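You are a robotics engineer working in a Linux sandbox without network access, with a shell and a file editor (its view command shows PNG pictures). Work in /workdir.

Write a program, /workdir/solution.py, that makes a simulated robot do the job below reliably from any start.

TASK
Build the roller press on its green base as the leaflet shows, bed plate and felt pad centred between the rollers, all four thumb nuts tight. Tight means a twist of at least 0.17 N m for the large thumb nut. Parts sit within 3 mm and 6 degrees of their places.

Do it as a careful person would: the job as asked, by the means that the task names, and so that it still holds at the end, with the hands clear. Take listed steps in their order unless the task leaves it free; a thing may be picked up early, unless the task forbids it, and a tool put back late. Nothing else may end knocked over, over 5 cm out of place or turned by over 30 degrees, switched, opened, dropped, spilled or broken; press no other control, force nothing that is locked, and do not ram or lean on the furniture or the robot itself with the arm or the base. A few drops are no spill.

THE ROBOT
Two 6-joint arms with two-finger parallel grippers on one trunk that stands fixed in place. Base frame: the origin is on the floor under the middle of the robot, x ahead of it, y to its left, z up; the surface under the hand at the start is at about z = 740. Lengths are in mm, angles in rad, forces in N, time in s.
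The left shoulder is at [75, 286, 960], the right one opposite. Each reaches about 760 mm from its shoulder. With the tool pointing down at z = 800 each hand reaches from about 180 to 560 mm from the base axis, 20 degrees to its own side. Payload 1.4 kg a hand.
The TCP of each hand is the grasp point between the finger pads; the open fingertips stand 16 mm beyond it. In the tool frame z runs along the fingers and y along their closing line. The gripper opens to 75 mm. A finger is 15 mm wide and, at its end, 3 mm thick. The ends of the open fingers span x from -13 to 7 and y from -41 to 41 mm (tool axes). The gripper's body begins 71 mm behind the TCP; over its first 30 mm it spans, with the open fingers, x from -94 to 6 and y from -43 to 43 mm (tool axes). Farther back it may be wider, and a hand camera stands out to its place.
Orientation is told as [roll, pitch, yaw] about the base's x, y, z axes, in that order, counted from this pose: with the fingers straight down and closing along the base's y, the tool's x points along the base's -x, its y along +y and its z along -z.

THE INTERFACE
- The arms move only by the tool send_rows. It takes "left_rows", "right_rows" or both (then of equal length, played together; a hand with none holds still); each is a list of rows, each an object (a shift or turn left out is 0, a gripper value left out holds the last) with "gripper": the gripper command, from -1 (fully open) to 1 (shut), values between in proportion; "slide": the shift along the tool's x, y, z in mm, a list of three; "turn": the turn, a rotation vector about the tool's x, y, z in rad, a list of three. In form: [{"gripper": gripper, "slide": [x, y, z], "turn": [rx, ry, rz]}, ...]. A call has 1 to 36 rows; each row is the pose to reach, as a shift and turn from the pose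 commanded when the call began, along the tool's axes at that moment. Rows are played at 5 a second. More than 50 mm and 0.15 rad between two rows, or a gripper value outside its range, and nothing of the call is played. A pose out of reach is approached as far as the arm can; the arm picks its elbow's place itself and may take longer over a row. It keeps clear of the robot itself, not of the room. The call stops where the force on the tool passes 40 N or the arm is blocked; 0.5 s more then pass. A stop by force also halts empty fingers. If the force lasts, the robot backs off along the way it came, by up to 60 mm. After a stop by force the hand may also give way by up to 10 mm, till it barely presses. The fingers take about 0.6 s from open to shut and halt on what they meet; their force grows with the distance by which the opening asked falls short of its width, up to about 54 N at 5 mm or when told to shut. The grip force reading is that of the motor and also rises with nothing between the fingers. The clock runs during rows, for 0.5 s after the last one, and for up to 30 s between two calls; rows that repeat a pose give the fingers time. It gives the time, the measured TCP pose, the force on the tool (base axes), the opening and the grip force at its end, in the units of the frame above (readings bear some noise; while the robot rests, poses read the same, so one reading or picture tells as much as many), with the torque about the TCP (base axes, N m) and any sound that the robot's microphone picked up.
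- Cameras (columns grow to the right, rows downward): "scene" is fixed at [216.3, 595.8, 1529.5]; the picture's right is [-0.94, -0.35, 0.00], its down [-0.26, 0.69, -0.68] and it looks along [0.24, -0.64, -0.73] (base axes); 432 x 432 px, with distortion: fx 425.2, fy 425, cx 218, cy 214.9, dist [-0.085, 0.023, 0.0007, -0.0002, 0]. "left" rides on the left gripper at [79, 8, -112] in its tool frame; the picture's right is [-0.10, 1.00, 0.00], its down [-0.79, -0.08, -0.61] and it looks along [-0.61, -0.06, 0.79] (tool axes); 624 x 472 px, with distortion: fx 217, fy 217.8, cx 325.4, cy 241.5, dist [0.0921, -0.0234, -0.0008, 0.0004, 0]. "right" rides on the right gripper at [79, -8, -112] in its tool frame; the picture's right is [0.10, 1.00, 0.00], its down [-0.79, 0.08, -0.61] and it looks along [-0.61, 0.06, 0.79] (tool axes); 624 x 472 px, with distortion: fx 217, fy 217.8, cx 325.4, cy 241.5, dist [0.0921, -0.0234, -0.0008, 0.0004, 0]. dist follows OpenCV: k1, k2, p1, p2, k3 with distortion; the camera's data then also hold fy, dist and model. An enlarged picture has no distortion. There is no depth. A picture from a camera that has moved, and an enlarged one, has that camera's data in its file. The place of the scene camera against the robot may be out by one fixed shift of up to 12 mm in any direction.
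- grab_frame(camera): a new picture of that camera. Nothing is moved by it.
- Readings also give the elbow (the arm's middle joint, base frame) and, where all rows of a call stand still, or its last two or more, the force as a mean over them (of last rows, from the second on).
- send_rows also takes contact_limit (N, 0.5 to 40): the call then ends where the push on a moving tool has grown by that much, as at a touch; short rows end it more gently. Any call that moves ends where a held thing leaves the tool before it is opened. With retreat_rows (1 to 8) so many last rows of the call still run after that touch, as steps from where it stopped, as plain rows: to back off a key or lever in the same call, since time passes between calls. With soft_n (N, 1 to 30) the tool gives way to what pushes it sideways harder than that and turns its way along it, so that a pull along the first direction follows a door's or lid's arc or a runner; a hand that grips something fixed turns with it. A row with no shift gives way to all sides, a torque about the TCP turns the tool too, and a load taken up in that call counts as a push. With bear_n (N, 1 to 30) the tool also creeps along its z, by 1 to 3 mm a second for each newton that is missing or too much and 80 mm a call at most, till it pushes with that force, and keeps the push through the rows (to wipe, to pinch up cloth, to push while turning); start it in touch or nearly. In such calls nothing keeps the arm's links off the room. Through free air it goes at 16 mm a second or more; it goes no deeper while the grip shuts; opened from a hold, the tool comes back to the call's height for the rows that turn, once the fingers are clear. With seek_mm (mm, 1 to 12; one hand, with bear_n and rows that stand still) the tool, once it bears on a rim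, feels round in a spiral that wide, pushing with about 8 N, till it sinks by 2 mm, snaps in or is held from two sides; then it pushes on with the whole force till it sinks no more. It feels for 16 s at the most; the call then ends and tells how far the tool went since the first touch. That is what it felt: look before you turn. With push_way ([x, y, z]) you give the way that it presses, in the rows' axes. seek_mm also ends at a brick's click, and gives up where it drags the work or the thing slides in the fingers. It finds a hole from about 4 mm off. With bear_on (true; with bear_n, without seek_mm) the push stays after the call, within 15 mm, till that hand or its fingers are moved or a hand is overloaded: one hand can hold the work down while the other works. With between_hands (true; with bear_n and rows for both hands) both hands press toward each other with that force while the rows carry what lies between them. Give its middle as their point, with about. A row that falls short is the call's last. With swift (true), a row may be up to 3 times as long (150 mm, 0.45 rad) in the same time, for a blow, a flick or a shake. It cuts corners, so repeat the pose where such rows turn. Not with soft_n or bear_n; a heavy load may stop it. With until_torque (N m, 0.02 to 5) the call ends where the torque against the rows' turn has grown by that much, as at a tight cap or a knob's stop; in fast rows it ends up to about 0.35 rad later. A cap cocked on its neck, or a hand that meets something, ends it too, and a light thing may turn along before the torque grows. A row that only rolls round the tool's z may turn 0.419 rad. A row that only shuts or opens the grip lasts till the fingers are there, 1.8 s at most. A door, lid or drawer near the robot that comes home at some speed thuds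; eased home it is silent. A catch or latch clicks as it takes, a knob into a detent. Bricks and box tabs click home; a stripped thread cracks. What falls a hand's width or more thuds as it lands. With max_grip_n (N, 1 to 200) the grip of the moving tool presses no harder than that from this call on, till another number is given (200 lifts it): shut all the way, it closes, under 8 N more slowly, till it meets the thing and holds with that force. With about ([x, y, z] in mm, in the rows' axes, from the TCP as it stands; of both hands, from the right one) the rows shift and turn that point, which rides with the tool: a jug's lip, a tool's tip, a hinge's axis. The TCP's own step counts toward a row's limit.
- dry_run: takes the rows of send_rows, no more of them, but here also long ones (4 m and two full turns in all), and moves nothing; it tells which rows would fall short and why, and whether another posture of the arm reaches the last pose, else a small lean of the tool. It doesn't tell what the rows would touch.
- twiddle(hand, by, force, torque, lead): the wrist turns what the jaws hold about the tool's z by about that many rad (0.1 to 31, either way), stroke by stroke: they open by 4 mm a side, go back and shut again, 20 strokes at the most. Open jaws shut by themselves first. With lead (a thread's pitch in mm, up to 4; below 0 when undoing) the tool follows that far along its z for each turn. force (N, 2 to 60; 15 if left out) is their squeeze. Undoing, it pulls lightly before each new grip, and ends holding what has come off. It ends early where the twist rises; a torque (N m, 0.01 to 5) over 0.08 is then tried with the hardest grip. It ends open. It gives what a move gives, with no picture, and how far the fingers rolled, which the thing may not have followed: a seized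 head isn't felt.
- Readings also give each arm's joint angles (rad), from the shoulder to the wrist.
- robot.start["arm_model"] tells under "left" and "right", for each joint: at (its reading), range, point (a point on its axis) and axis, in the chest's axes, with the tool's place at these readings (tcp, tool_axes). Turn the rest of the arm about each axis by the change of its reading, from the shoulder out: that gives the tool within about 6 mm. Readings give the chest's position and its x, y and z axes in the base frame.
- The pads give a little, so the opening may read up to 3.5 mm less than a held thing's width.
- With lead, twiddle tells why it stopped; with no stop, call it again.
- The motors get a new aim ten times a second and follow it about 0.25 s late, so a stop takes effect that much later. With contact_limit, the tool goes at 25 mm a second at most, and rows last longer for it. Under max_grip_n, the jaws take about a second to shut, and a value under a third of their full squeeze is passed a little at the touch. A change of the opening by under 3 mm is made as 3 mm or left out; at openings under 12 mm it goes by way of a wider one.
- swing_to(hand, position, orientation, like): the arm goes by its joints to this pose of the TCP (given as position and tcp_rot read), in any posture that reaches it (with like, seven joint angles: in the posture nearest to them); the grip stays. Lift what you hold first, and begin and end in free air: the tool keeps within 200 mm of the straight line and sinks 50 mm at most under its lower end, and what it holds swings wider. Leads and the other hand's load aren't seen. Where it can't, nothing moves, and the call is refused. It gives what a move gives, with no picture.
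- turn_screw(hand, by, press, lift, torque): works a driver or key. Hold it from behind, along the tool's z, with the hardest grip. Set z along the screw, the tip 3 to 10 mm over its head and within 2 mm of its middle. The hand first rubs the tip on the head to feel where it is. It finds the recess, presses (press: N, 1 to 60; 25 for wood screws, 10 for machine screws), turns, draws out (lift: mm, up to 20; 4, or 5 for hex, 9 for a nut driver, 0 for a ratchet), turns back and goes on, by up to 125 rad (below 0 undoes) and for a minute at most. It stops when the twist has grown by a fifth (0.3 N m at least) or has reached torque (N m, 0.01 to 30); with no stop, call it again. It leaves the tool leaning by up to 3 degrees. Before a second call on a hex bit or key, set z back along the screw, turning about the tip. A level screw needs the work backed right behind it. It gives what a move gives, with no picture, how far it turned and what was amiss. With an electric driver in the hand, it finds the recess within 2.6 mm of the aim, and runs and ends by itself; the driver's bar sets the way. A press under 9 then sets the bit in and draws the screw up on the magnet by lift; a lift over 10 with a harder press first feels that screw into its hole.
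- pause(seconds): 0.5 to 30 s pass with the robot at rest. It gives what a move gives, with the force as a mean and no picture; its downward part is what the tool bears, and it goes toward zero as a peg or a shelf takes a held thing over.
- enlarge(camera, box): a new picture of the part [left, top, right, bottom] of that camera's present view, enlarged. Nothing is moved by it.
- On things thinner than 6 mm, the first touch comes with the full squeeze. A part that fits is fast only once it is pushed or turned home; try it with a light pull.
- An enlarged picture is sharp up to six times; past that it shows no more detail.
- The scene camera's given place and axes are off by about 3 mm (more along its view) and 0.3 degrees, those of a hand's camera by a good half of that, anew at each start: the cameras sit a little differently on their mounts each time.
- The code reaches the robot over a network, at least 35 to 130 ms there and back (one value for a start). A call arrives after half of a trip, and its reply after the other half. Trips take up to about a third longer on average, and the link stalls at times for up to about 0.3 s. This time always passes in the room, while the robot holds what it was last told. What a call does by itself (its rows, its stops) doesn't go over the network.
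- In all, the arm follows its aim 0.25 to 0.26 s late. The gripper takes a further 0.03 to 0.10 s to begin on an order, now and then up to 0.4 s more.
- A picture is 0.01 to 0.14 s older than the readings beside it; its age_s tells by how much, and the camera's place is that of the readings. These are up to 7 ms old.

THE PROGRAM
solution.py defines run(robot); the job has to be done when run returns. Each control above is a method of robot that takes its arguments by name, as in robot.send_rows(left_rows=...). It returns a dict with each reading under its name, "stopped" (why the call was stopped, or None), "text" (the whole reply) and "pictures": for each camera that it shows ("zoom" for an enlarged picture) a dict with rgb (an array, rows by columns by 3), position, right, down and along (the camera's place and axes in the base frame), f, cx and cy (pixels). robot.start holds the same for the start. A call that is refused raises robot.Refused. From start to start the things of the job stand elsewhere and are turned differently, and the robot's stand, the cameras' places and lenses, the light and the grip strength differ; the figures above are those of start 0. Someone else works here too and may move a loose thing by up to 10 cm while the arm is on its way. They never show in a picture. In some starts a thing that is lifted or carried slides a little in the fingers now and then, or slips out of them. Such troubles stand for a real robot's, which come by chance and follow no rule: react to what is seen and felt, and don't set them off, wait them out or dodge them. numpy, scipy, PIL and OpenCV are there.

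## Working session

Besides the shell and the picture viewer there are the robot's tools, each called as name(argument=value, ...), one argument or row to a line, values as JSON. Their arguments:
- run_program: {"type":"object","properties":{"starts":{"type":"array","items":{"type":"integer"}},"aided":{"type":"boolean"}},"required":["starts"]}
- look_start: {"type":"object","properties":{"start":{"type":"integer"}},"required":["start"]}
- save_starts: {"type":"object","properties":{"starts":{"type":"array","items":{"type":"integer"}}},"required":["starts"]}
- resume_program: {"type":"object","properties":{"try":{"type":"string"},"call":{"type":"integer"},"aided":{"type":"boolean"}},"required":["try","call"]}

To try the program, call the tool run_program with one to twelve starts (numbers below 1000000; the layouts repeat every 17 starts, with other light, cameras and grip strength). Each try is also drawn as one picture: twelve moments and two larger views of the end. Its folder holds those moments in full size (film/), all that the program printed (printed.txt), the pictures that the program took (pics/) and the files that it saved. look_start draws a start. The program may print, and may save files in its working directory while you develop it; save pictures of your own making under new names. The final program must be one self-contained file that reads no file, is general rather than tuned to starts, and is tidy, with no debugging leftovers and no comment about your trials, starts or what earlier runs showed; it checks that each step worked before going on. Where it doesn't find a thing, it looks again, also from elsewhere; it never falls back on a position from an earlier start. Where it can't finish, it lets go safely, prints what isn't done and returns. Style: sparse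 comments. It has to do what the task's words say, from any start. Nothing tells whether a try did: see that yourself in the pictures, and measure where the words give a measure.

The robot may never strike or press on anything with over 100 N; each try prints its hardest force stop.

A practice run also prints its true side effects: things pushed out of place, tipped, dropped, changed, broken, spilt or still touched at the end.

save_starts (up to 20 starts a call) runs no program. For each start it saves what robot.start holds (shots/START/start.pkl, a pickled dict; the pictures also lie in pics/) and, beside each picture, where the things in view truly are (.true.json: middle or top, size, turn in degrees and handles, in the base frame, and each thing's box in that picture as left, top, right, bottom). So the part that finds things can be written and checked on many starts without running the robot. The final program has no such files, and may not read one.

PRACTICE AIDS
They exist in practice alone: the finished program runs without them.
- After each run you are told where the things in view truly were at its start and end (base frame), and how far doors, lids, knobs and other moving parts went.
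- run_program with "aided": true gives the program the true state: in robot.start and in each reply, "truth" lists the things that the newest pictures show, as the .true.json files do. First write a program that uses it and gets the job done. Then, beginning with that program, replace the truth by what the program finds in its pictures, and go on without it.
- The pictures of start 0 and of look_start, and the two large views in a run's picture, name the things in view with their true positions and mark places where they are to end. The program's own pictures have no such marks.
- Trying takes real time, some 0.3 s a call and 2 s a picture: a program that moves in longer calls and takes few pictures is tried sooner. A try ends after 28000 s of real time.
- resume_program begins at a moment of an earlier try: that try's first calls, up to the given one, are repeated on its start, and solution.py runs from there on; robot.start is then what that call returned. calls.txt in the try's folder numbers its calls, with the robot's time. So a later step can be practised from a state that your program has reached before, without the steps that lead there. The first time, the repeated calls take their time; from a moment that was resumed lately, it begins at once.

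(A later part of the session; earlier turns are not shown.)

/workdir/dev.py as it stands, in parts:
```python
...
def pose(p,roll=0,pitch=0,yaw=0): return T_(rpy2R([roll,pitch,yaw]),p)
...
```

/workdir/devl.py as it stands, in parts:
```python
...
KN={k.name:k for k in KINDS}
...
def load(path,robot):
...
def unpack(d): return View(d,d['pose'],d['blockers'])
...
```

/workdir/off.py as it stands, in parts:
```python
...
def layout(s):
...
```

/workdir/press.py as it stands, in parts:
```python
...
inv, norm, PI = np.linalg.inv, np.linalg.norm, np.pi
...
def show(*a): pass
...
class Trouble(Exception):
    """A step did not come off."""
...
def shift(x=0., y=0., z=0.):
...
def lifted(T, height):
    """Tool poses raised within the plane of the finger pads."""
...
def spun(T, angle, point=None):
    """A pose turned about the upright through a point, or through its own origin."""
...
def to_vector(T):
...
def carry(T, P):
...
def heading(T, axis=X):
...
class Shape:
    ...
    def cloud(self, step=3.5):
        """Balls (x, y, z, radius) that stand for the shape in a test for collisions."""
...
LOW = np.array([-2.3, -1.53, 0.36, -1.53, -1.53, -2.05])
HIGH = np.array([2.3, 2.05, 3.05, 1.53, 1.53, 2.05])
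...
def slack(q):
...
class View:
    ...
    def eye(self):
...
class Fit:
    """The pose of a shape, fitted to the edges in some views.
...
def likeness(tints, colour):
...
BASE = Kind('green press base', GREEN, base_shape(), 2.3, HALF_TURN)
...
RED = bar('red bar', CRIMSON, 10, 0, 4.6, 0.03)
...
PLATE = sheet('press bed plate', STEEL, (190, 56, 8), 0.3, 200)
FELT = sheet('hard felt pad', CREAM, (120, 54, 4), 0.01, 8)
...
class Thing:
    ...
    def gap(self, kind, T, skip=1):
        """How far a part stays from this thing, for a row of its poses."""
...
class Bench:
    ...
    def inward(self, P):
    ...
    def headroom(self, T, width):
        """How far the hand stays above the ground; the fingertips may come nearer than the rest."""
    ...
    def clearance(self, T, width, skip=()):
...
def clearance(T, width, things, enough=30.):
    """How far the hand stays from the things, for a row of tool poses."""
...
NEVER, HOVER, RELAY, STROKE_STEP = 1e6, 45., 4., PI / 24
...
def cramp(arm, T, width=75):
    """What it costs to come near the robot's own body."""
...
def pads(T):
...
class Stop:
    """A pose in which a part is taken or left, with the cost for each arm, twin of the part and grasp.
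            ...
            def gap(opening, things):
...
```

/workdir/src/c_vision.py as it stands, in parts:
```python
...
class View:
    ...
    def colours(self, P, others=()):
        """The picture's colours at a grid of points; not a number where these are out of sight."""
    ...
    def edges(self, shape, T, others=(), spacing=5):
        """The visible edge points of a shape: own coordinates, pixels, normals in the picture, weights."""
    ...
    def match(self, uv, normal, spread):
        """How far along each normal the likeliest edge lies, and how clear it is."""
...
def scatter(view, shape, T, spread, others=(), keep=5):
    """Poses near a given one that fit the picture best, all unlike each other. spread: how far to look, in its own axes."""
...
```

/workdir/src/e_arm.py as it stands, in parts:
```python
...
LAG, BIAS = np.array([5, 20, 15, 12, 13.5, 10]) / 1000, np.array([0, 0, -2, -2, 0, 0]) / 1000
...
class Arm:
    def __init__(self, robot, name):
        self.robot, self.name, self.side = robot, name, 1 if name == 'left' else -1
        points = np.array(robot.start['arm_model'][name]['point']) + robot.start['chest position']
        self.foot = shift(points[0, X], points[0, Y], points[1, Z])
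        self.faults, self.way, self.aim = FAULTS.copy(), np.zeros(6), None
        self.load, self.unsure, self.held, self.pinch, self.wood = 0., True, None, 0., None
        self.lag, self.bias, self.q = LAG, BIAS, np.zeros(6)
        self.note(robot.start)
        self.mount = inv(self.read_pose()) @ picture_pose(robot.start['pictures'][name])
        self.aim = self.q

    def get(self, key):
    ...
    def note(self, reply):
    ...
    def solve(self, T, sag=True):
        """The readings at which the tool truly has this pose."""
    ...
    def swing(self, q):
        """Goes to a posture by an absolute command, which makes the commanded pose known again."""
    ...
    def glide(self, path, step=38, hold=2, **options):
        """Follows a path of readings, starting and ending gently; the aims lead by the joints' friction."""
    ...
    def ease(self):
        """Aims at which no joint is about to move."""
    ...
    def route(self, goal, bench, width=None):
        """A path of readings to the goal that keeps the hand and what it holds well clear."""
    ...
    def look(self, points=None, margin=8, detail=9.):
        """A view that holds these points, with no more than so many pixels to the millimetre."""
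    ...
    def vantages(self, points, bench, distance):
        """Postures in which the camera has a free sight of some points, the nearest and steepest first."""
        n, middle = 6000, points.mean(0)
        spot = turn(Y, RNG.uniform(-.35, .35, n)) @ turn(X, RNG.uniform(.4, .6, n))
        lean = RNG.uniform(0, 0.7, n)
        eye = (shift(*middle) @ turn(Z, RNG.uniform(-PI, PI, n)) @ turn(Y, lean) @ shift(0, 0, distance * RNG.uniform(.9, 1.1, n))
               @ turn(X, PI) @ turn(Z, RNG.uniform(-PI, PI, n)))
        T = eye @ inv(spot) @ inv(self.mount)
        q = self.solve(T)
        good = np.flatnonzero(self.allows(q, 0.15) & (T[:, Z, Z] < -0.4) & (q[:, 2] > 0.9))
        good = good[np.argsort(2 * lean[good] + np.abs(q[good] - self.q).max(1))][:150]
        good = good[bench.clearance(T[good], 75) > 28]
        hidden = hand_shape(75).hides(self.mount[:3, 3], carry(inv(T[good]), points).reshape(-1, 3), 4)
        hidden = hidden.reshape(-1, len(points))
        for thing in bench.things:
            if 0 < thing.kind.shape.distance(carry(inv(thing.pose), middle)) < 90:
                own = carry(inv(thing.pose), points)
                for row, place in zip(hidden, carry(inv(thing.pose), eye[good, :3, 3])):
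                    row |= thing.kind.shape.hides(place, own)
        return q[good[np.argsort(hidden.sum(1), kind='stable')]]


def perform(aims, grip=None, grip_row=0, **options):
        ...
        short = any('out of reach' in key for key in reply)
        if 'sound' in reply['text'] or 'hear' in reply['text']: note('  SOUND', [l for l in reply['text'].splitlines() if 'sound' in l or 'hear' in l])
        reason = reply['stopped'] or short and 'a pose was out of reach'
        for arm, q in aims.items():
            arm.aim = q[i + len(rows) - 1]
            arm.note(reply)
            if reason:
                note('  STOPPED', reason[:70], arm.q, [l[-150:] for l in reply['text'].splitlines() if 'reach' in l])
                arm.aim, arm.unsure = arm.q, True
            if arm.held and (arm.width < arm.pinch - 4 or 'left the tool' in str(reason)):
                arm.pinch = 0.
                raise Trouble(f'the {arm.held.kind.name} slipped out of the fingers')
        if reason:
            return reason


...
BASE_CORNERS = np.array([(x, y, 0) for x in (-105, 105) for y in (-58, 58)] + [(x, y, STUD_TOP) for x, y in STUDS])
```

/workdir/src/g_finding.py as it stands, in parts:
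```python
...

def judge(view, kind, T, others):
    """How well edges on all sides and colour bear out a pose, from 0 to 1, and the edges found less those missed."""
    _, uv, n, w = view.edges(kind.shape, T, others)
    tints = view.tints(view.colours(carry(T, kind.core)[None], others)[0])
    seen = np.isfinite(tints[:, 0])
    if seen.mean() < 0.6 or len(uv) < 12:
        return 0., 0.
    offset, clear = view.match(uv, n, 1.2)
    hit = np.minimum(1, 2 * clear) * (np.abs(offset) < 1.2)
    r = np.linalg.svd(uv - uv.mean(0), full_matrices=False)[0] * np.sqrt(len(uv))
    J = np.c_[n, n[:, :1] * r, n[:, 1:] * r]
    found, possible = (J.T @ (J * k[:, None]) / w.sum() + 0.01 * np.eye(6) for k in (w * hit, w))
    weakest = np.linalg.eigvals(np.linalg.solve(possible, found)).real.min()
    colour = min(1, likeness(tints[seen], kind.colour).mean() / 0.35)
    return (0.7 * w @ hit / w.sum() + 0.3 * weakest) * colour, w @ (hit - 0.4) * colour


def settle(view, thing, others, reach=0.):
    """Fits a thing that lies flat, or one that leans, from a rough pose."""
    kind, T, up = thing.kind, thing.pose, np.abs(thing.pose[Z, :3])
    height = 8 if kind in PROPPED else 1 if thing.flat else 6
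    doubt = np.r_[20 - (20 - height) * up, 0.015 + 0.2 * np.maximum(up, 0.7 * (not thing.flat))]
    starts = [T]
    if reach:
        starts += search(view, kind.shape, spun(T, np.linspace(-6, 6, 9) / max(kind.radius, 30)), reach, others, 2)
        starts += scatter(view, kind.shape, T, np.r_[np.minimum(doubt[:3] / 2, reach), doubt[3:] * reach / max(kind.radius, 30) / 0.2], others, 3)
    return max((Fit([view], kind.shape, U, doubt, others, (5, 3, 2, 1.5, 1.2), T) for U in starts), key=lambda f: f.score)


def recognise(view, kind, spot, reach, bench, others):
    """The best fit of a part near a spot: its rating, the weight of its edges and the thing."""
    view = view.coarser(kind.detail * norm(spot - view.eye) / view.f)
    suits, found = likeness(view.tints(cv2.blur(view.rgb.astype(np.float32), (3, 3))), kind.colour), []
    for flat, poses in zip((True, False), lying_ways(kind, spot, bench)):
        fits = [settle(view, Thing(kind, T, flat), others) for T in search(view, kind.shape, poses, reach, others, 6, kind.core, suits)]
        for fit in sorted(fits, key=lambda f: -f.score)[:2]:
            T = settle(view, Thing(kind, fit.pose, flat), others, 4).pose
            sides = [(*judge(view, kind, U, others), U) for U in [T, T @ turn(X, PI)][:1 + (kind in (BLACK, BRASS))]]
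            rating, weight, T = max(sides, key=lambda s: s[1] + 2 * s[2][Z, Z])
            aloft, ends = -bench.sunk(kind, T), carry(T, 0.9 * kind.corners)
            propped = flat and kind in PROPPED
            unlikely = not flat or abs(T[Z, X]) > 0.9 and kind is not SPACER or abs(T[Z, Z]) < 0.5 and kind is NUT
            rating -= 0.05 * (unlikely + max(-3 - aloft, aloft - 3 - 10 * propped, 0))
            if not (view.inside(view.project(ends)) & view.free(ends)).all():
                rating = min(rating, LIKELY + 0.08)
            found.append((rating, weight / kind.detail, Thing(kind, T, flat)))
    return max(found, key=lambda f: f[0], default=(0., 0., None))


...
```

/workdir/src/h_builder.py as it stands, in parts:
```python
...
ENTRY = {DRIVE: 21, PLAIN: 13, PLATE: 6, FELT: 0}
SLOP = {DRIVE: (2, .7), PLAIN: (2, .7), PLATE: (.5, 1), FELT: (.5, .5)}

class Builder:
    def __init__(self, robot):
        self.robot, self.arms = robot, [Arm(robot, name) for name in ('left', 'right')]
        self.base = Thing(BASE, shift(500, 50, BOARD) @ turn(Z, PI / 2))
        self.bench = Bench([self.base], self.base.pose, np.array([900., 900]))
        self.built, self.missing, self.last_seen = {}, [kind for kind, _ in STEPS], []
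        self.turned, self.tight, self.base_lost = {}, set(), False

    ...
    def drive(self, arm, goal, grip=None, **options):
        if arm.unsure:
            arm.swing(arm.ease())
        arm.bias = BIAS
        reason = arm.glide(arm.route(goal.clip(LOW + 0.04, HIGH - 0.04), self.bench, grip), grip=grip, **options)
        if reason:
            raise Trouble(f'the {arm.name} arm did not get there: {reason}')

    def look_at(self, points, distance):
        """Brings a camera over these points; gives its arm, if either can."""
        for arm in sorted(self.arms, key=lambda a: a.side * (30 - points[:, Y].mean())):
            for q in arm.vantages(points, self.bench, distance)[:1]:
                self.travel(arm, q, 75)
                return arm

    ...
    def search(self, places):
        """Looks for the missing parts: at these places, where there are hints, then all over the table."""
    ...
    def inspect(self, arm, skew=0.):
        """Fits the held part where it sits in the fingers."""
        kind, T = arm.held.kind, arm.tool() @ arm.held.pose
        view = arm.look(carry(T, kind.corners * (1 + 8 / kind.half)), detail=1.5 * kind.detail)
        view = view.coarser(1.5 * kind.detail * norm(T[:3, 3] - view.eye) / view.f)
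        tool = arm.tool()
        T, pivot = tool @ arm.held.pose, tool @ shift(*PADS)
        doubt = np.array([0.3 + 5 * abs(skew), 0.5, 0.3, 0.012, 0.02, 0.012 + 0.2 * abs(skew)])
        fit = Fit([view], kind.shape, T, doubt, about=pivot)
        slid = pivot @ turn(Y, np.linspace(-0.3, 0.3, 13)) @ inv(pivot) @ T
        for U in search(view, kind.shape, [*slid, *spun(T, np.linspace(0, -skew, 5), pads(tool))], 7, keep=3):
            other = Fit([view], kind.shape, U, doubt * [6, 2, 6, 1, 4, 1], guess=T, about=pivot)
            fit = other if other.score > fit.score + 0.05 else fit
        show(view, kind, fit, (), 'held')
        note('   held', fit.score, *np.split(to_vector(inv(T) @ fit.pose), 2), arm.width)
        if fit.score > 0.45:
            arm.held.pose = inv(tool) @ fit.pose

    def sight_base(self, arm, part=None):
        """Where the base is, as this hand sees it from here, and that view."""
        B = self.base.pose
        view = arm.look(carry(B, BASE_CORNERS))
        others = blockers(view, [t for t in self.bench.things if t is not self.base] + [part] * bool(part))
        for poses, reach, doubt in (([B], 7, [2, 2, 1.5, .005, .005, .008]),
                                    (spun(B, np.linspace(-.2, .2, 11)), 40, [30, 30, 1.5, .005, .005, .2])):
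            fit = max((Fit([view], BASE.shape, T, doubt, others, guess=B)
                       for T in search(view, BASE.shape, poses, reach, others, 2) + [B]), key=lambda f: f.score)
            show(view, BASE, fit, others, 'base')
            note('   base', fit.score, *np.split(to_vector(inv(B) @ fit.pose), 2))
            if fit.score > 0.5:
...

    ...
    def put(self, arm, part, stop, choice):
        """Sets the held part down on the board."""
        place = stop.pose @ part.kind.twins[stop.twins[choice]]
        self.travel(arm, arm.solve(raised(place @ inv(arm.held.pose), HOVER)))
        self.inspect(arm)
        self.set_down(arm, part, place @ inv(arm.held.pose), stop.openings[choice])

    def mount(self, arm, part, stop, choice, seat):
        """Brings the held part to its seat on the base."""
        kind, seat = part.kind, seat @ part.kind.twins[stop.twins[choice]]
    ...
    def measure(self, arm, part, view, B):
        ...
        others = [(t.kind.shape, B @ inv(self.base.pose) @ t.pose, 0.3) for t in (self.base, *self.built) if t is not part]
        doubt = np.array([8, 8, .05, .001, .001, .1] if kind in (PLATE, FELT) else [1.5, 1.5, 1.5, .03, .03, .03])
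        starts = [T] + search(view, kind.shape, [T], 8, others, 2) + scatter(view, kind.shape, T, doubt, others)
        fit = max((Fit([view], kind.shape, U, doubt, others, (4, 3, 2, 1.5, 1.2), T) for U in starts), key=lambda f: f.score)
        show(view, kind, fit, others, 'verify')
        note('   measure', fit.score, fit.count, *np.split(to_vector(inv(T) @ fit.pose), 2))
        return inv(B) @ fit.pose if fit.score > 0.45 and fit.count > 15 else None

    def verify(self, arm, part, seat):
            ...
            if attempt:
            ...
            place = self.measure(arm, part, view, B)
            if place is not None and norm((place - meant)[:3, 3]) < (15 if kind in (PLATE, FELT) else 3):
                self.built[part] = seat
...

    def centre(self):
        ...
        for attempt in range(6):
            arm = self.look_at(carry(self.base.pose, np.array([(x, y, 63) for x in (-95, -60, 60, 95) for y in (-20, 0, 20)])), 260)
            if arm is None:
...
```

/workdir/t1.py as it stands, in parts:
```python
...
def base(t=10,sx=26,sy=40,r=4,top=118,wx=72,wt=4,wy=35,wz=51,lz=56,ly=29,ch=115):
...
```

View /workdir/tmp/m.png

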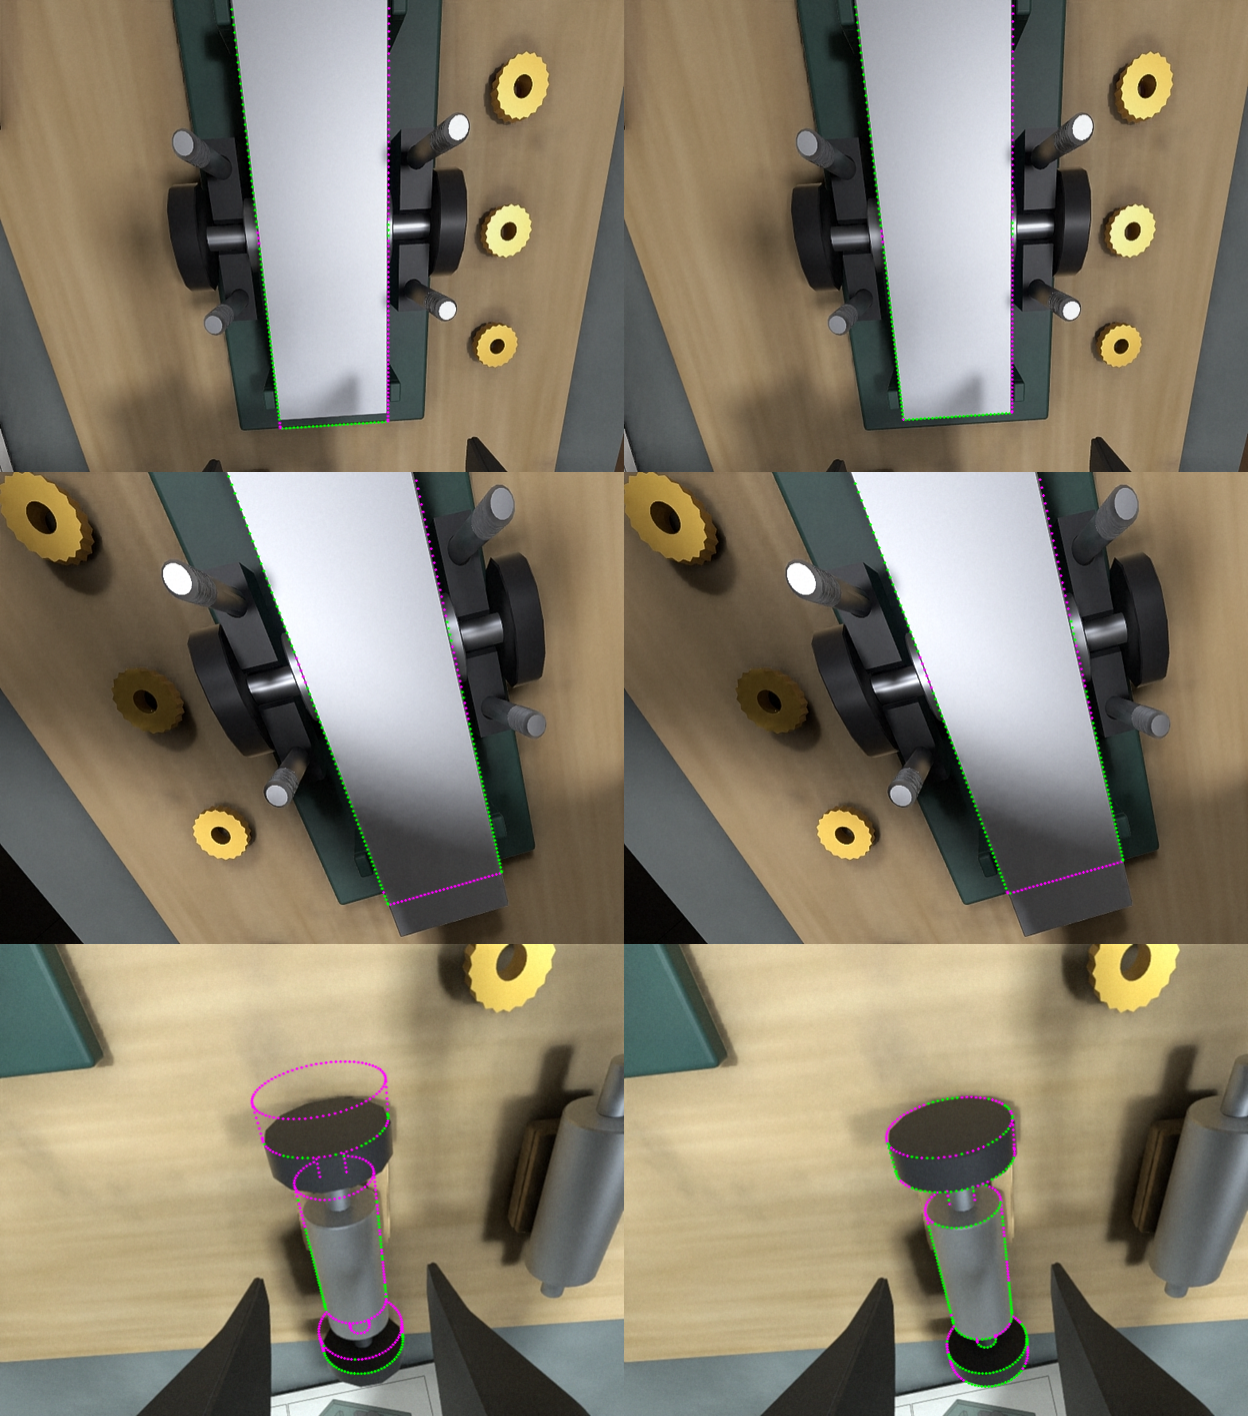

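```bash
cd /workdir; python - <<'E'
def sub(p,old,new,n=1):
    s=open(p).read(); assert s.count(old)>=1,(p,old); open(p,'w').write(s.replace(old,new,n))
def between(p,a,b):
    s=open(p).read(); i=s.index(a); return s[i:s.index(b,i)]
g='src/g_finding.py'; h='src/h_builder.py'; e='src/e_arm.py'
sub(g,between(g,'def judge(','def settle('),'''def support(view, shape, T, others):
    """How well edges on all sides bear out a pose, from 0 to 1, and the edges found less those missed."""
    _, uv, n, w = view.edges(shape, T, others)
    if len(uv) < 12:
        return np.zeros(2)
    offset, clear = view.match(uv, n, 1.2)
    hit = np.minimum(1, 2 * clear) * (np.abs(offset) < 1.2)
    r = np.linalg.svd(uv - uv.mean(0), full_matrices=False)[0] * np.sqrt(len(uv))
    J = np.c_[n, n[:, :1] * r, n[:, 1:] * r]
    found, possible = (J.T @ (J * k[:, None]) / w.sum() + 0.01 * np.eye(6) for k in (w * hit, w))
    weakest = np.linalg.eigvals(np.linalg.solve(possible, found)).real.min()
    return np.array([0.7 * w @ hit / w.sum() + 0.3 * weakest, w @ (hit - 0.4)])


def judge(view, kind, T, others):
    """The support of a pose, lessened where the colour is wrong."""
    tints = view.tints(view.colours(carry(T, kind.core)[None], others)[0])
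    seen = np.isfinite(tints[:, 0])
    if seen.mean() < 0.6:
        return np.zeros(2)
    return support(view, kind.shape, T, others) * min(1, likeness(tints[seen], kind.colour).mean() / 0.35)


def best_fit(view, shape, starts, doubt, others):
    """The best supported of the fits from several poses; the first of these is the one expected."""
    fits = [Fit([view], shape, T, doubt, others, (5, 3, 2, 1.5, 1.2), starts[0]) for T in starts]
    return max(fits, key=lambda f: support(view, shape, f.pose, others)[0]) if len(fits) > 1 else fits[0]


''')
sub(g,between(g,"        starts += scatter(view, kind.shape, T, np.r_","\n\n\ndef recognise"),'''        spread = np.r_[np.minimum(doubt[:3] / 2, 1.4 * reach), 5 * doubt[3:] * reach / max(kind.radius, 30)]
        starts += scatter(view, kind.shape, T, spread, others, 4)
    return best_fit(view, kind.shape, starts, doubt, others)''')
sub(h,between(h,"        doubt = np.array([8, 8, .05, .001","        show(view, kind, fit, others, 'verify')"),'''        doubt = np.array([22, 8, .05, .001, .001, .1] if kind in (PLATE, FELT) else [1.5, 1.5, 1.5, .03, .03, .03])
        starts = [T] + search(view, kind.shape, [T], 8, others, 1) + scatter(view, kind.shape, T, doubt, others, 8)
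        fit = best_fit(view, kind.shape, starts, doubt, others)
''')
sub(h,"fit.score, fit.count, *np.split","fit.score, support(view, kind.shape, fit.pose, others)[0], fit.count, *np.split")
sub(h,"< (15 if kind in (PLATE, FELT) else 3):","< (25 if kind in (PLATE, FELT) else 3):")
sub(h,"""            if place is not None and norm((place - meant)[:3, 3]) < (25 if kind in (PLATE, FELT) else 3):
""","""            if place is not None and norm((place - meant)[:3, 3]) < (25 if kind in (PLATE, FELT) else 3):
""")
sub(h,"        view = arm.look(carry(B, BASE_CORNERS))\n","        view = arm.look(carry(B, np.vstack([BASE_CORNERS] + [BED] * (len(self.built) > 2))))\n")
sub(h,"self.look_at(carry(self.base.pose, np.array([(x, y, 63) for x in (-95, -60, 60, 95) for y in (-20, 0, 20)])), 260)","self.look_at(carry(self.base.pose, BED), 270)")
sub(h,"SLOP = {","BED = np.array([(x, y, 63) for x in (-110, -95, -60, 60, 95, 110) for y in (-22, 0, 22)])\nSLOP = {")
sub(e,'''        hidden = hidden.reshape(-1, len(points))
''','''        C = carry(inv(T[good] @ self.mount), points)
        hidden = hidden.reshape(-1, len(points)) | (np.abs(C[..., :2]) > [1.15, 0.95] * C[..., 2:]).any(-1)
''')
# held parts
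sub(h,'''        for U in search(view, kind.shape, [*slid, *spun(T, np.linspace(0, -skew, 5), pads(tool))], 7, keep=3):
''','''        starts = search(view, kind.shape, [*slid, *spun(T, np.linspace(0, -skew, 5), pads(tool))], 7, keep=3)
        across = np.abs(arm.held.pose[Y, :3])
        for U in starts + scatter(view, kind.shape, T, np.r_[(1 - across) * min(kind.radius / 5, 14), 0.08 * across], keep=2):
''')
# twins, joint limits
sub(h,'''        place = stop.pose @ part.kind.twins[stop.twins[choice]]
''','''        twin = part.kind.twins[stop.twins[choice]]
        place = stop.pose @ twin
''')
sub(h,'''stop.openings[choice])

    def mount(''','''stop.openings[choice])
        part.pose = part.pose @ inv(twin)

    def mount(''')
sub(h,between(h,"        if arm.unsure:\n            arm.swing","    def look_at"),'''        if slack(goal) < -0.08:
            raise Trouble(f'the {arm.name} arm does not reach there')
        if arm.unsure:
            arm.swing(arm.ease())
        arm.bias, goal = BIAS, goal.clip(LOW + 0.04, HIGH - 0.04)
        reason = arm.glide(arm.route(goal, self.bench, grip), grip=grip, **options)
        if reason:
            raise Trouble(f'the {arm.name} arm did not get there: {reason}')
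        if options.get('hold') != 0 and (np.abs(arm.aim - arm.ease()) > 2 * LAG + 0.012).any():
            note('  DESYNC', (arm.aim - arm.ease()) * 1000)
            arm.swing(arm.ease())

''')
sub(h,"        self.base = Thing(BASE, shift(500, 50","        self.arms[0].other, self.arms[1].other = self.arms[::-1]\n        self.base = Thing(BASE, shift(500, 50")
sub(e,"self.held, self.pinch, self.wood = 0., True, None, 0., None\n","self.held, self.pinch, self.wood = 0., True, None, 0., None\n        self.other = None\n")
sub(e,'''                arm.aim, arm.unsure = arm.q, True
''','''                arm.other.note(reply)
                for one in (arm, arm.other):
                    one.aim, one.unsure = one.q, True
''')
E
./build.sh; sed -i 's/^    else:\n//' t7.py; cat > t7.py <<'E'
from devl import *
ims=[]
for n in sys.argv[1:]:
    s,k=n.split('/'); d,k,T,others,tag=pickle.load(open(f'runs/042_start{s}/dbg/{k}.pkl','rb')); v=unpack(d); kind=KN[k]
    if tag=='refit': b=settle(v,Thing(kind,T,abs(T[Z,:3]).max()>.99),others,10)
    else:
        doubt = np.array([22, 8, .05, .001, .001, .1] if kind in (PLATE, FELT) else [1.5, 1.5, 1.5, .03, .03, .03])
        starts = [T] + search(v, kind.shape, [T], 8, others, 1) + scatter(v, kind.shape, T, doubt, others,8)
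        b=best_fit(v,kind.shape,starts,doubt,others)
    print(n,k,tag,round(b.score,2),support(v,kind.shape,b.pose,others)[0].round(2),support(v,kind.shape,T,others)[0].round(2),to_vector(inv(T)@b.pose).round(2))
E
python t7.py 10/036 10/030 10/028 10/033 10/023 3/023 5/023 3/043 3/047 3/049 1/038 6/118 6/167 14/104; grep -h "DESYNC" runs/042*/log.txt | head -3
```

```text
10/036 press bed plate verify 0.74 0.64 0.63 [-4.64  0.   -0.   -0.    0.   -0.  ]
10/030 press bed plate verify 0.82 0.7 0.47 [-17.5  -0.   -0.   -0.   -0.    0. ]
10/028 press bed plate verify 0.93 0.89 0.47 [-6.36 -0.02 -0.01 -0.   -0.   -0.  ]
10/033 press bed plate verify 0.82 0.64 0.56 [-11.24  -0.03  -0.    -0.     0.    -0.  ]
10/023 press bed plate refit 0.95 0.84 0.49 [-9.77 -0.03  0.12  0.   -0.   -0.  ]
3/023 press bed plate refit 0.91 0.77 0.66 [-11.14  -0.22   0.72  -0.    -0.02  -0.01]
5/023 press bed plate refit 0.93 0.79 0.37 [ 4.81 -0.12 -0.35 -0.01  0.01 -0.  ]
3/043 hard felt pad verify 0.84 0.78 0.34 [ 0.22 -2.99 -0.   -0.   -0.    0.04]
3/047 hard felt pad verify 0.81 0.7 0.29 [ 0.04 -3.07  0.   -0.    0.    0.04]
3/049 hard felt pad verify 0.89 0.85 0.31 [ 0.39 -2.88  0.   -0.    0.    0.04]
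1/038 drive roller refit 0.7 0.63 0.24 [-12.06  -0.01   0.14   0.     0.    -0.  ]
6/118 press bed plate verify 0.75 0.54 0.53 [ 1.46 -0.   -0.   -0.   -0.    0.  ]
6/167 press bed plate verify 0.64 0.46 0.45 [ 1.38 -0.   -0.   -0.   -0.   -0.  ]
14/104 press bed plate verify 0.64 0.46 0.46 [-0.  0. -0.  0. -0.  0.]
```

```bash
cd /workdir; grep -h -B3 "slipped" runs/0[2-4]*/log.txt | grep -v "align\|step \[" | cut -c1-140 | tail -50; grep -l slipped runs/*/log.txt
```

```text
   gripped 13.2 59.9 [-0.1 -0.3 -1.2] [ 0.005 -0.003  0.001]
  STOPPED stopped in row 6 (right hand): the held thing left the tool; the comma [ 0.6  0.5  1.8  0.7 -0.  -1.3] []
 TROUBLE the red bar slipped out of the fingers
runs/042_start10/log.txt
```

```bash
cd /workdir; ./lq 042_start0 3 150 | tail -32; cat lg
```

```text
   seated 1.05 [-1 -0] [1 2 -1 -0 -18 -1]
   base 0.85 [-0.3 0.8 0.6] [-0 -0 -0.001]
   measure 0.88 167.95 [-2.2 0.1 -0.4] [-0 0.014 -0.012]
STEP deliver press bed plate 667.8
 plan 1000000.0 [624.6 -266.5 758.2] 
 TROUBLE no way to take the press bed plate
STEP deliver press bed plate 667.8
 plan 1000000.0 [624.6 -266.5 758.2] 
 TROUBLE no way to take the press bed plate
STEP deliver press bed plate 674.2
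 plan 1000000.0 [624.6 -266.5 758.2] 
 TROUBLE no way to take the press bed plate
STEP deliver press bed plate 680.0
 plan 1000000.0 [624.6 -266.5 758.2] 
 TROUBLE no way to take the press bed plate
STEP deliver press bed plate 684.3
 plan 1000000.0 [624.6 -266.5 758.2] 
 TROUBLE no way to take the press bed plate
STEP deliver press bed plate 688.4
 plan 1000000.0 [624.6 -266.5 758.2] 
 TROUBLE no way to take the press bed plate
STEP deliver press bed plate 692.6
 plan 1000000.0 [624.6 -266.5 758.2] 
 TROUBLE no way to take the press bed plate
STEP deliver press bed plate 696.6
 plan 1000000.0 [624.6 -266.5 758.2] 
 TROUBLE no way to take the press bed plate
GAVE UP no way to take the press bed plate
  swing left False [-0.3 -4.3 2.4 2.1 -5 -3.1]
  swing right False [0 0 2 2 0 0]
FINAL 16 [(np.float64(447.3), 'white spa', [443.0, -28.0, -55.0], 0), (np.float64(424.6), 'white spa', [419.0, 51.0, -46.0], 0), (np.float64(410.9), '
USED 92 s 299 MB
#!/bin/sh
# lg [run-dir-glob] [max indent]
for d in $(ls -d /workdir/runs/${1:-$(ls /workdir/runs | tail -1)}*); do echo "== $d"; grep -Ev "^ {$((${2:-20}+1)),}" $d/log.txt | grep -v CHECKPOINT | sed -E 's/array//g; s/([^ ]) +/\1 /g; s/\[ /[/g; s/ \]/]/g; s/\.([] ])/\1/g'; done
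```

```bash
cd /workdir; cat plot.py | head -40; ./lg 042_start0 2 | grep -E "FOUND|site|slid|STOPPED|TROUBLE" | cut -c1-140 | head -30
```

```text
import cv2,numpy as np
def plot(series,w=600,h=400):
    im=np.full((h,w,3),255,np.uint8); A=np.concatenate([np.array(s) for s in series]); lo,hi=A.min(0),A.max(0)+1e-9
    f=lambda p:(int(30+(p[0]-lo[0])/(hi[0]-lo[0])*(w-40)),int(h-20-(p[1]-lo[1])/(hi[1]-lo[1])*(h-30)))
    for s,c in zip(series,[(255,0,0),(0,150,0),(0,0,255),(200,0,200),(0,150,200),(0,0,0)]*3):
        for p,q in zip(s[:-1],s[1:]): cv2.line(im,f(p),f(q),c,1,cv2.LINE_AA); cv2.circle(im,f(q),2,c,-1)
    cv2.putText(im,f'x {lo[0]:.1f}..{hi[0]:.1f} y {lo[1]:.2f}..{hi[1]:.2f}',(30,14),0,.45,(0,0,0)); return im
 FOUND drive roller [568 184 773] 0 True 0.72 (([1., 1., -0]), 3)
 FOUND brass saddle [391 286 760] 0 True 0.91 (([1., 1., 1]), 0)
 FOUND brass saddle [422 292 760] 0 True 0.91 (([1., 1., 1]), 0)
 FOUND plain steel roller [566 278 773] 0 True 0.74 (([0., 1., 0]), 4)
 FOUND large thumb nut [402 94 756] 0 True 0.87 (([-0., 1., -0]), 0)
 FOUND black saddle [329 275 764] 10 False 0.86 (([-0., 1., 2]), 10)
 FOUND large thumb nut [407 -92 756] 0 True 0.91
 FOUND large thumb nut [405 24 756] 0 True 0.82
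 FOUND large thumb nut [418 -42 756] 0 True 0.71
 FOUND hard felt pad [532 -243 756] 0 True 1.00 (([1., -1., -3]), 0)
 FOUND red bar [467 -163 754] 0 True 0.79 (([0., -1., -0]), 0)
 FOUND white spacer [686 -309 752] 0 True 0.85 (([1., -1., 0]), 0)
 FOUND white spacer [447 -413 752] 0 True 0.78 (([0., -1., 0]), 0)
 FOUND white spacer [504 -380 761] 0 True 0.99 (([0., -1., 0]), 0)
 FOUND white spacer [472 -374 761] 0 True 0.78 (([0., -1., 0]), 0)
 FOUND red bar [397 -186 755] 0 True 1.16 (([-1., -1., 1]), 0)
 FOUND press bed plate [625 -267 758] 1 True 0.68 (([1., -0., -3]), 0)
 FOUND black saddle [327 48 747] 90 True 0.87 (([-0., 0., 0]), 90)
 site [-130 60]
 slid [-129 59.2]
  STOPPED stopped in row 6 (right hand): the force on the tool passed its limit [-0.5 0.9 1.6 1 -0.5 0.8] []
 TROUBLE the right arm did not get there: stopped in row 6 (right hand): the force on the tool passed its limit at 51 N (the readings are fr
  STOPPED stopped in row 10 (right hand): the force on the tool passed its limit [0.1 1.3 0.9 1.6 0.7 -1.5] []
 TROUBLE the right arm did not get there: stopped in row 10 (right hand): the force on the tool passed its limit at 48 N (the readings are f
 TROUBLE no free way for the right arm
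  STOPPED a pose was out of reach [0.1 1.3 0.9 1.6 0.6 -1.5] ['right hand out of reach, approached as far as the arm can: row 1 (row 1: join
 TROUBLE no way to take the press bed plate
 TROUBLE no way to take the press bed plate
 TROUBLE no way to take the press bed plate
 TROUBLE no way to take the press bed plate
```

```bash
cd /workdir; cat >> devl.py <<'E'
def topview(b,name='tmp/m.png',extra=()):
    im=np.full((640,1100,3),255,np.uint8); f=lambda p:(int(560-p[1]),int(800-p[0]))
    c=carry(b.bench.board,np.c_[np.array([(1,1),(1,-1),(-1,-1),(-1,1)])*b.bench.half,np.zeros(4)])
    cv2.polylines(im,[np.array([f(p) for p in c])],True,(100,160,200),2)
    for t in list(b.bench.things)+list(extra):
        P=carry(t.pose,t.kind.cloud[:,:3])
        for p,r in zip(P,t.kind.cloud[:,3]): cv2.circle(im,f(p),int(r),(0,0,0) if t.kind.name!='stand' else (0,160,0),-1)
        cv2.putText(im,t.kind.name[:6],f(t.pose[:3,3]),0,.4,(0,0,255),1)
    cv2.imwrite(name,im)
E
cat > t8.py <<'E'
from devl import *
b=load('runs/042_start0/fail.ck',None); topview(b)
part=[t for t in b.bench.things if t.kind is PLATE][0]; print(part.pose, np.degrees(heading(part.pose)))
print([(t.kind.name,t.pose[:3,3].round(),round(t.gap(PLATE,part.pose),1)) for t in b.bench.things if t is not part and t.gap(PLATE,part.pose)<60])
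s=Stop(b.arms,b.bench,part,part.pose,skews=[0,.15,-.15,.26,-.26]); print((s.costs<NEVER).sum(1), np.sort(s.costs[1])[:10])
for i in np.argsort(s.costs[1])[:8]:
    T=s.tools[i]; print(T[:3,3].round(), np.degrees(np.arccos(-T[Z,Z])).round(), b.arms[1].solve(T), s.skews[i], cramp(b.arms[1],T[None]), clearance(lifted(T,np.array([0,8,45])),75,[t for t in b.bench.things if t is not part]),clearance(lifted(T,np.array([0,8,45])),75,[part]), b.bench.headroom(T,75))
E
python t8.py
```

```text
[[  -0.016   -1.       0.013  624.584]
 [   1.      -0.016   -0.003 -266.544]
 [   0.003    0.012    1.     758.185]
 [   0.       0.       0.       1.   ]] 90.90863567729762
[('hard felt pad', array([ 532., -243.,  756.]), np.float64(37.0)), ('white spacer', array([ 686., -309.,  752.]), np.float64(25.2))]
[ 0 11] [ 9.596  9.766 10.086 10.47  10.576 10.663 10.806 11.625 11.642 11.759]
[ 622. -235.  767.] 50.0 [-0.084  1.334  0.646  0.97  -0.89  -1.304] -0.26 [0.] [19.27  23.147 30.   ] [ 5.712  7.388 30.   ] 7.474428882763618
[ 623. -217.  769.] 30.0 [-0.091  1.406  0.563  1.095 -0.551  1.759] -0.26 [0.] [12.395 18.592 30.   ] [ 1.317  5.294 30.   ] 8.42799699592365
[ 623. -215.  765.] 30.0 [-0.087  1.408  0.572  1.082 -0.551  1.764] -0.26 [0.] [ 8.526 16.168 30.   ] [-0.351  3.558 28.838] 4.970857845294631
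[ 622. -242.  767.] 50.0 [-0.097  1.35   0.612  1.002 -0.892 -1.324] -0.26 [0.] [19.285 23.162 30.   ] [ 5.708  7.39  30.   ] 7.451067767353152
[ 623. -224.  769.] 30.0 [-0.104  1.42   0.533  1.118 -0.552  1.744] -0.26 [0.] [12.587 18.612 30.   ] [ 1.305  5.293 30.   ] 8.404635880513297
[ 622. -239.  765.] 50.0 [-0.092  1.347  0.63   0.981 -0.891 -1.315] -0.26 [0.] [18.053 21.927 30.   ] [ 5.17   6.845 30.   ] 4.890357073519567
[ 623. -222.  765.] 30.0 [-0.1    1.422  0.543  1.104 -0.552  1.749] -0.26 [0.] [ 9.178 16.187 30.   ] [-0.33   3.563 28.835] 4.947496729884165
[ 622. -249.  767.] 50.0 [-0.11   1.369  0.573  1.037 -0.894 -1.343] -0.26 [0.] [19.3   23.177 30.   ] [ 5.704  7.393 30.   ] 7.427706651942799
```

View /workdir/tmp/m.png

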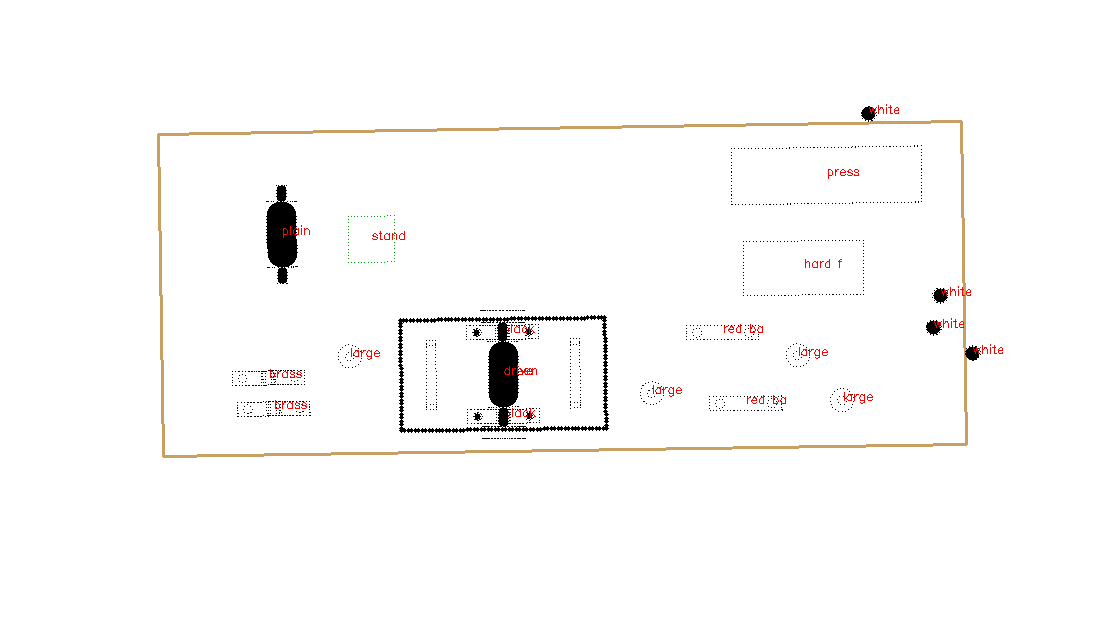

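```bash
cd /workdir; for d in runs/0[2-4]*_start{0,2,12,14,16}; do grep -H -A5 "STEP deliver press bed" $d/log.txt 2>/dev/null | grep -E "plan" | head -2 | cut -c1-170; done; python - <<'E'
from off import *
for s in range(17):
    arms,bench=layout(s); p=[t for t in bench.things if t.kind is PLATE][0]
    print(s,p.pose[:3,3].round(),round(np.degrees(heading(p.pose))),[(t.kind.name[:5],t.pose[:3,3].round().tolist(),round(t.gap(PLATE,p.pose))) for t in bench.things if t is not p and t.gap(PLATE,p.pose)<35])
E
```

```text
runs/042_start0/log.txt- plan 1000000.0 [ 624.6 -266.5  758.2] 
runs/042_start0/log.txt- plan 1000000.0 [ 624.6 -266.5  758.2] 
runs/042_start14/log.txt- plan 13.46 [ 625.  -116.8  759.8] r w56/75 skew-0.26 51°/0.79>50°/1.67 d0
0 [ 620. -275.  761.] -90 [('white', [681.0, -317.0, 752.0], 26)]
1 [ 570. -225.  761.] -90 [('red b', [556.0, -104.0, 754.0], 17)]
2 [ 620. -225.  761.] -90 []
3 [ 570. -125.  761.] -90 [('white', [510.0, -246.0, 761.0], 34)]
4 [ 520. -175.  761.] -90 []
5 [ 520. -175.  761.] -90 [('white', [586.0, -202.0, 752.0], 31)]
6 [ 520. -125.  761.] -90 []
7 [570. -75. 761.] -90 [('white', [501.0, -138.0, 761.0], 34)]
8 [ 520. -225.  761.] -90 [('red b', [585.0, -124.0, 745.0], 31)]
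9 [ 520. -125.  761.] -90 []
10 [ 570. -175.  761.] -90 []
11 [ 520. -175.  761.] -90 [('white', [450.0, -255.0, 761.0], 35)]
12 [ 620. -175.  761.] -90 [('white', [570.0, -265.0, 761.0], 15)]
13 [ 570. -125.  761.] -90 [('white', [637.0, -171.0, 752.0], 32)]
14 [ 620. -125.  761.] -90 [('white', [681.0, -136.0, 752.0], 26)]
15 [ 570. -175.  761.] -90 [('white', [516.0, -298.0, 761.0], 31)]
16 [ 620. -225.  761.] -90 []
```

```bash
cd /workdir; ./lg 042_start14 3 | grep -A45 "STEP deliver red bar" | grep -v "look\|blob" | cut -c1-150 | tail -42; cat > t8.py <<'E'
from devl import *
for s,ck in ((14,'s12c'),(15,'fail')):
    b=load(f'runs/042_start{s}/{ck}.ck',None); topview(b,f'tmp/m{s}.png')
    for t in b.bench.things:
        if t.kind is RED and t not in b.built: print(s,t.pose[:3,3].round(1),t.pose[:3,:3].round(2).tolist(),t.flat,b.bench.inward(carry(t.pose,RED.corners)).round())
cv2.imwrite('tmp/m.png',np.vstack([cv2.imread(f'tmp/m{s}.png')[30:520] for s in (14,15)]))
E
python t8.py
```

```text
   refit 0.94 0.87 [-1 0.4 -1.1] [0.092 -0.018 -0.001]
   shoved [-1 6.9 -2]
   shoved [-0.4 7 -1.4]
   shoved [-1.1 12 -1.6]
 TROUBLE the red bar lay awkwardly
STEP deliver red bar 1150.6
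  swing right False [1.5 -1.6 7.8 5.3 0.9 0.9]
 plan 1000000.0 [742.3 -74.8 744.3] 
 shove right [-0 -85 0] [732.1 -33.3 754.5] 56.45 [0.4 1.6 0.5 0.1 -0.2 -1.2]
   refit 0.91 0.88 [0.4 1.4 0.4] [0.012 -0.008 0.005]
   shoved [-2 14 -1.7]
   shoved [-2.9 13.4 -1.3]
   shoved [-2 11.6 -0.8]
 TROUBLE the red bar lay awkwardly
STEP deliver red bar 1175.4
  swing right False [1.4 -0 9.3 -0.1 3.7 1.4]
  swing left False [-0.3 -0.2 2.2 2 -0.1 -0.3]
 plan 1000000.0 [762 -104.9 744.5] 
 shove right [-29.1 79.9 0] [766.5 -152.2 753.2] 55.04 [0.2 1.5 0.6 0.1 0.1 1.7]
   refit 0.95 0.85 [0.3 -3.6 -0.7] [-0.012 0.017 -0.017]
   shoved [2.7 -11.2 -1.2]
   shoved [3.4 -8.8 -1.5]
   shoved [3.7 -9.8 -1.8]
 TROUBLE the red bar lay awkwardly
STEP deliver red bar 1249.8
  swing right False [2.7 1.3 10.9 -5.3 -0.9 -0.8]
 plan 1000000.0 [756.4 -41.2 744.5] 
 TROUBLE no way to take the red bar
STEP deliver red bar 1261.5
 plan 1000000.0 [756.4 -41.2 744.5] 
 TROUBLE no way to take the red bar
STEP deliver red bar 1269.2
 plan 1000000.0 [756.4 -41.2 744.5] 
 TROUBLE no way to take the red bar
STEP deliver red bar 1276.2
 plan 1000000.0 [756.4 -41.2 744.5] 
 TROUBLE no way to take the red bar
GAVE UP no way to take the red bar
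  swing left False [-0.6 0.1 1.9 2 -0.2 -0.5]
  swing right False [0.4 0.2 1.4 2.3 0.2 0.4]
FINAL 17 [(np.float64(329.1), 'red bar', [142.6, 279.6, -99.0], 0), (np.float64(258.7), 'large thu', [-237.7, -21.4, -100.0], 0), (np.float64(202.1), 
USED 195 s 301 MB
14 [702.3 -36.1 743.9] [[0.05, -1.0, -0.01], [1.0, 0.05, 0.01], [-0.01, -0.01, 1.0]] True [-33. -33. -19. -19. -37. -37. -23. -23.]
14 [398.2 -89.3 754. ] [[0.5, -0.87, -0.0], [0.87, 0.5, -0.0], [-0.0, -0.0, 1.0]] True [33. 33. 21. 21. 70. 70. 58. 58.]
15 [627.7  66.4 744.5] [[0.26, -0.92, 0.3], [0.96, 0.27, -0.01], [-0.07, 0.29, 0.95]] False [ -6.  -9.   7.   4. -25. -28. -13. -16.]
```

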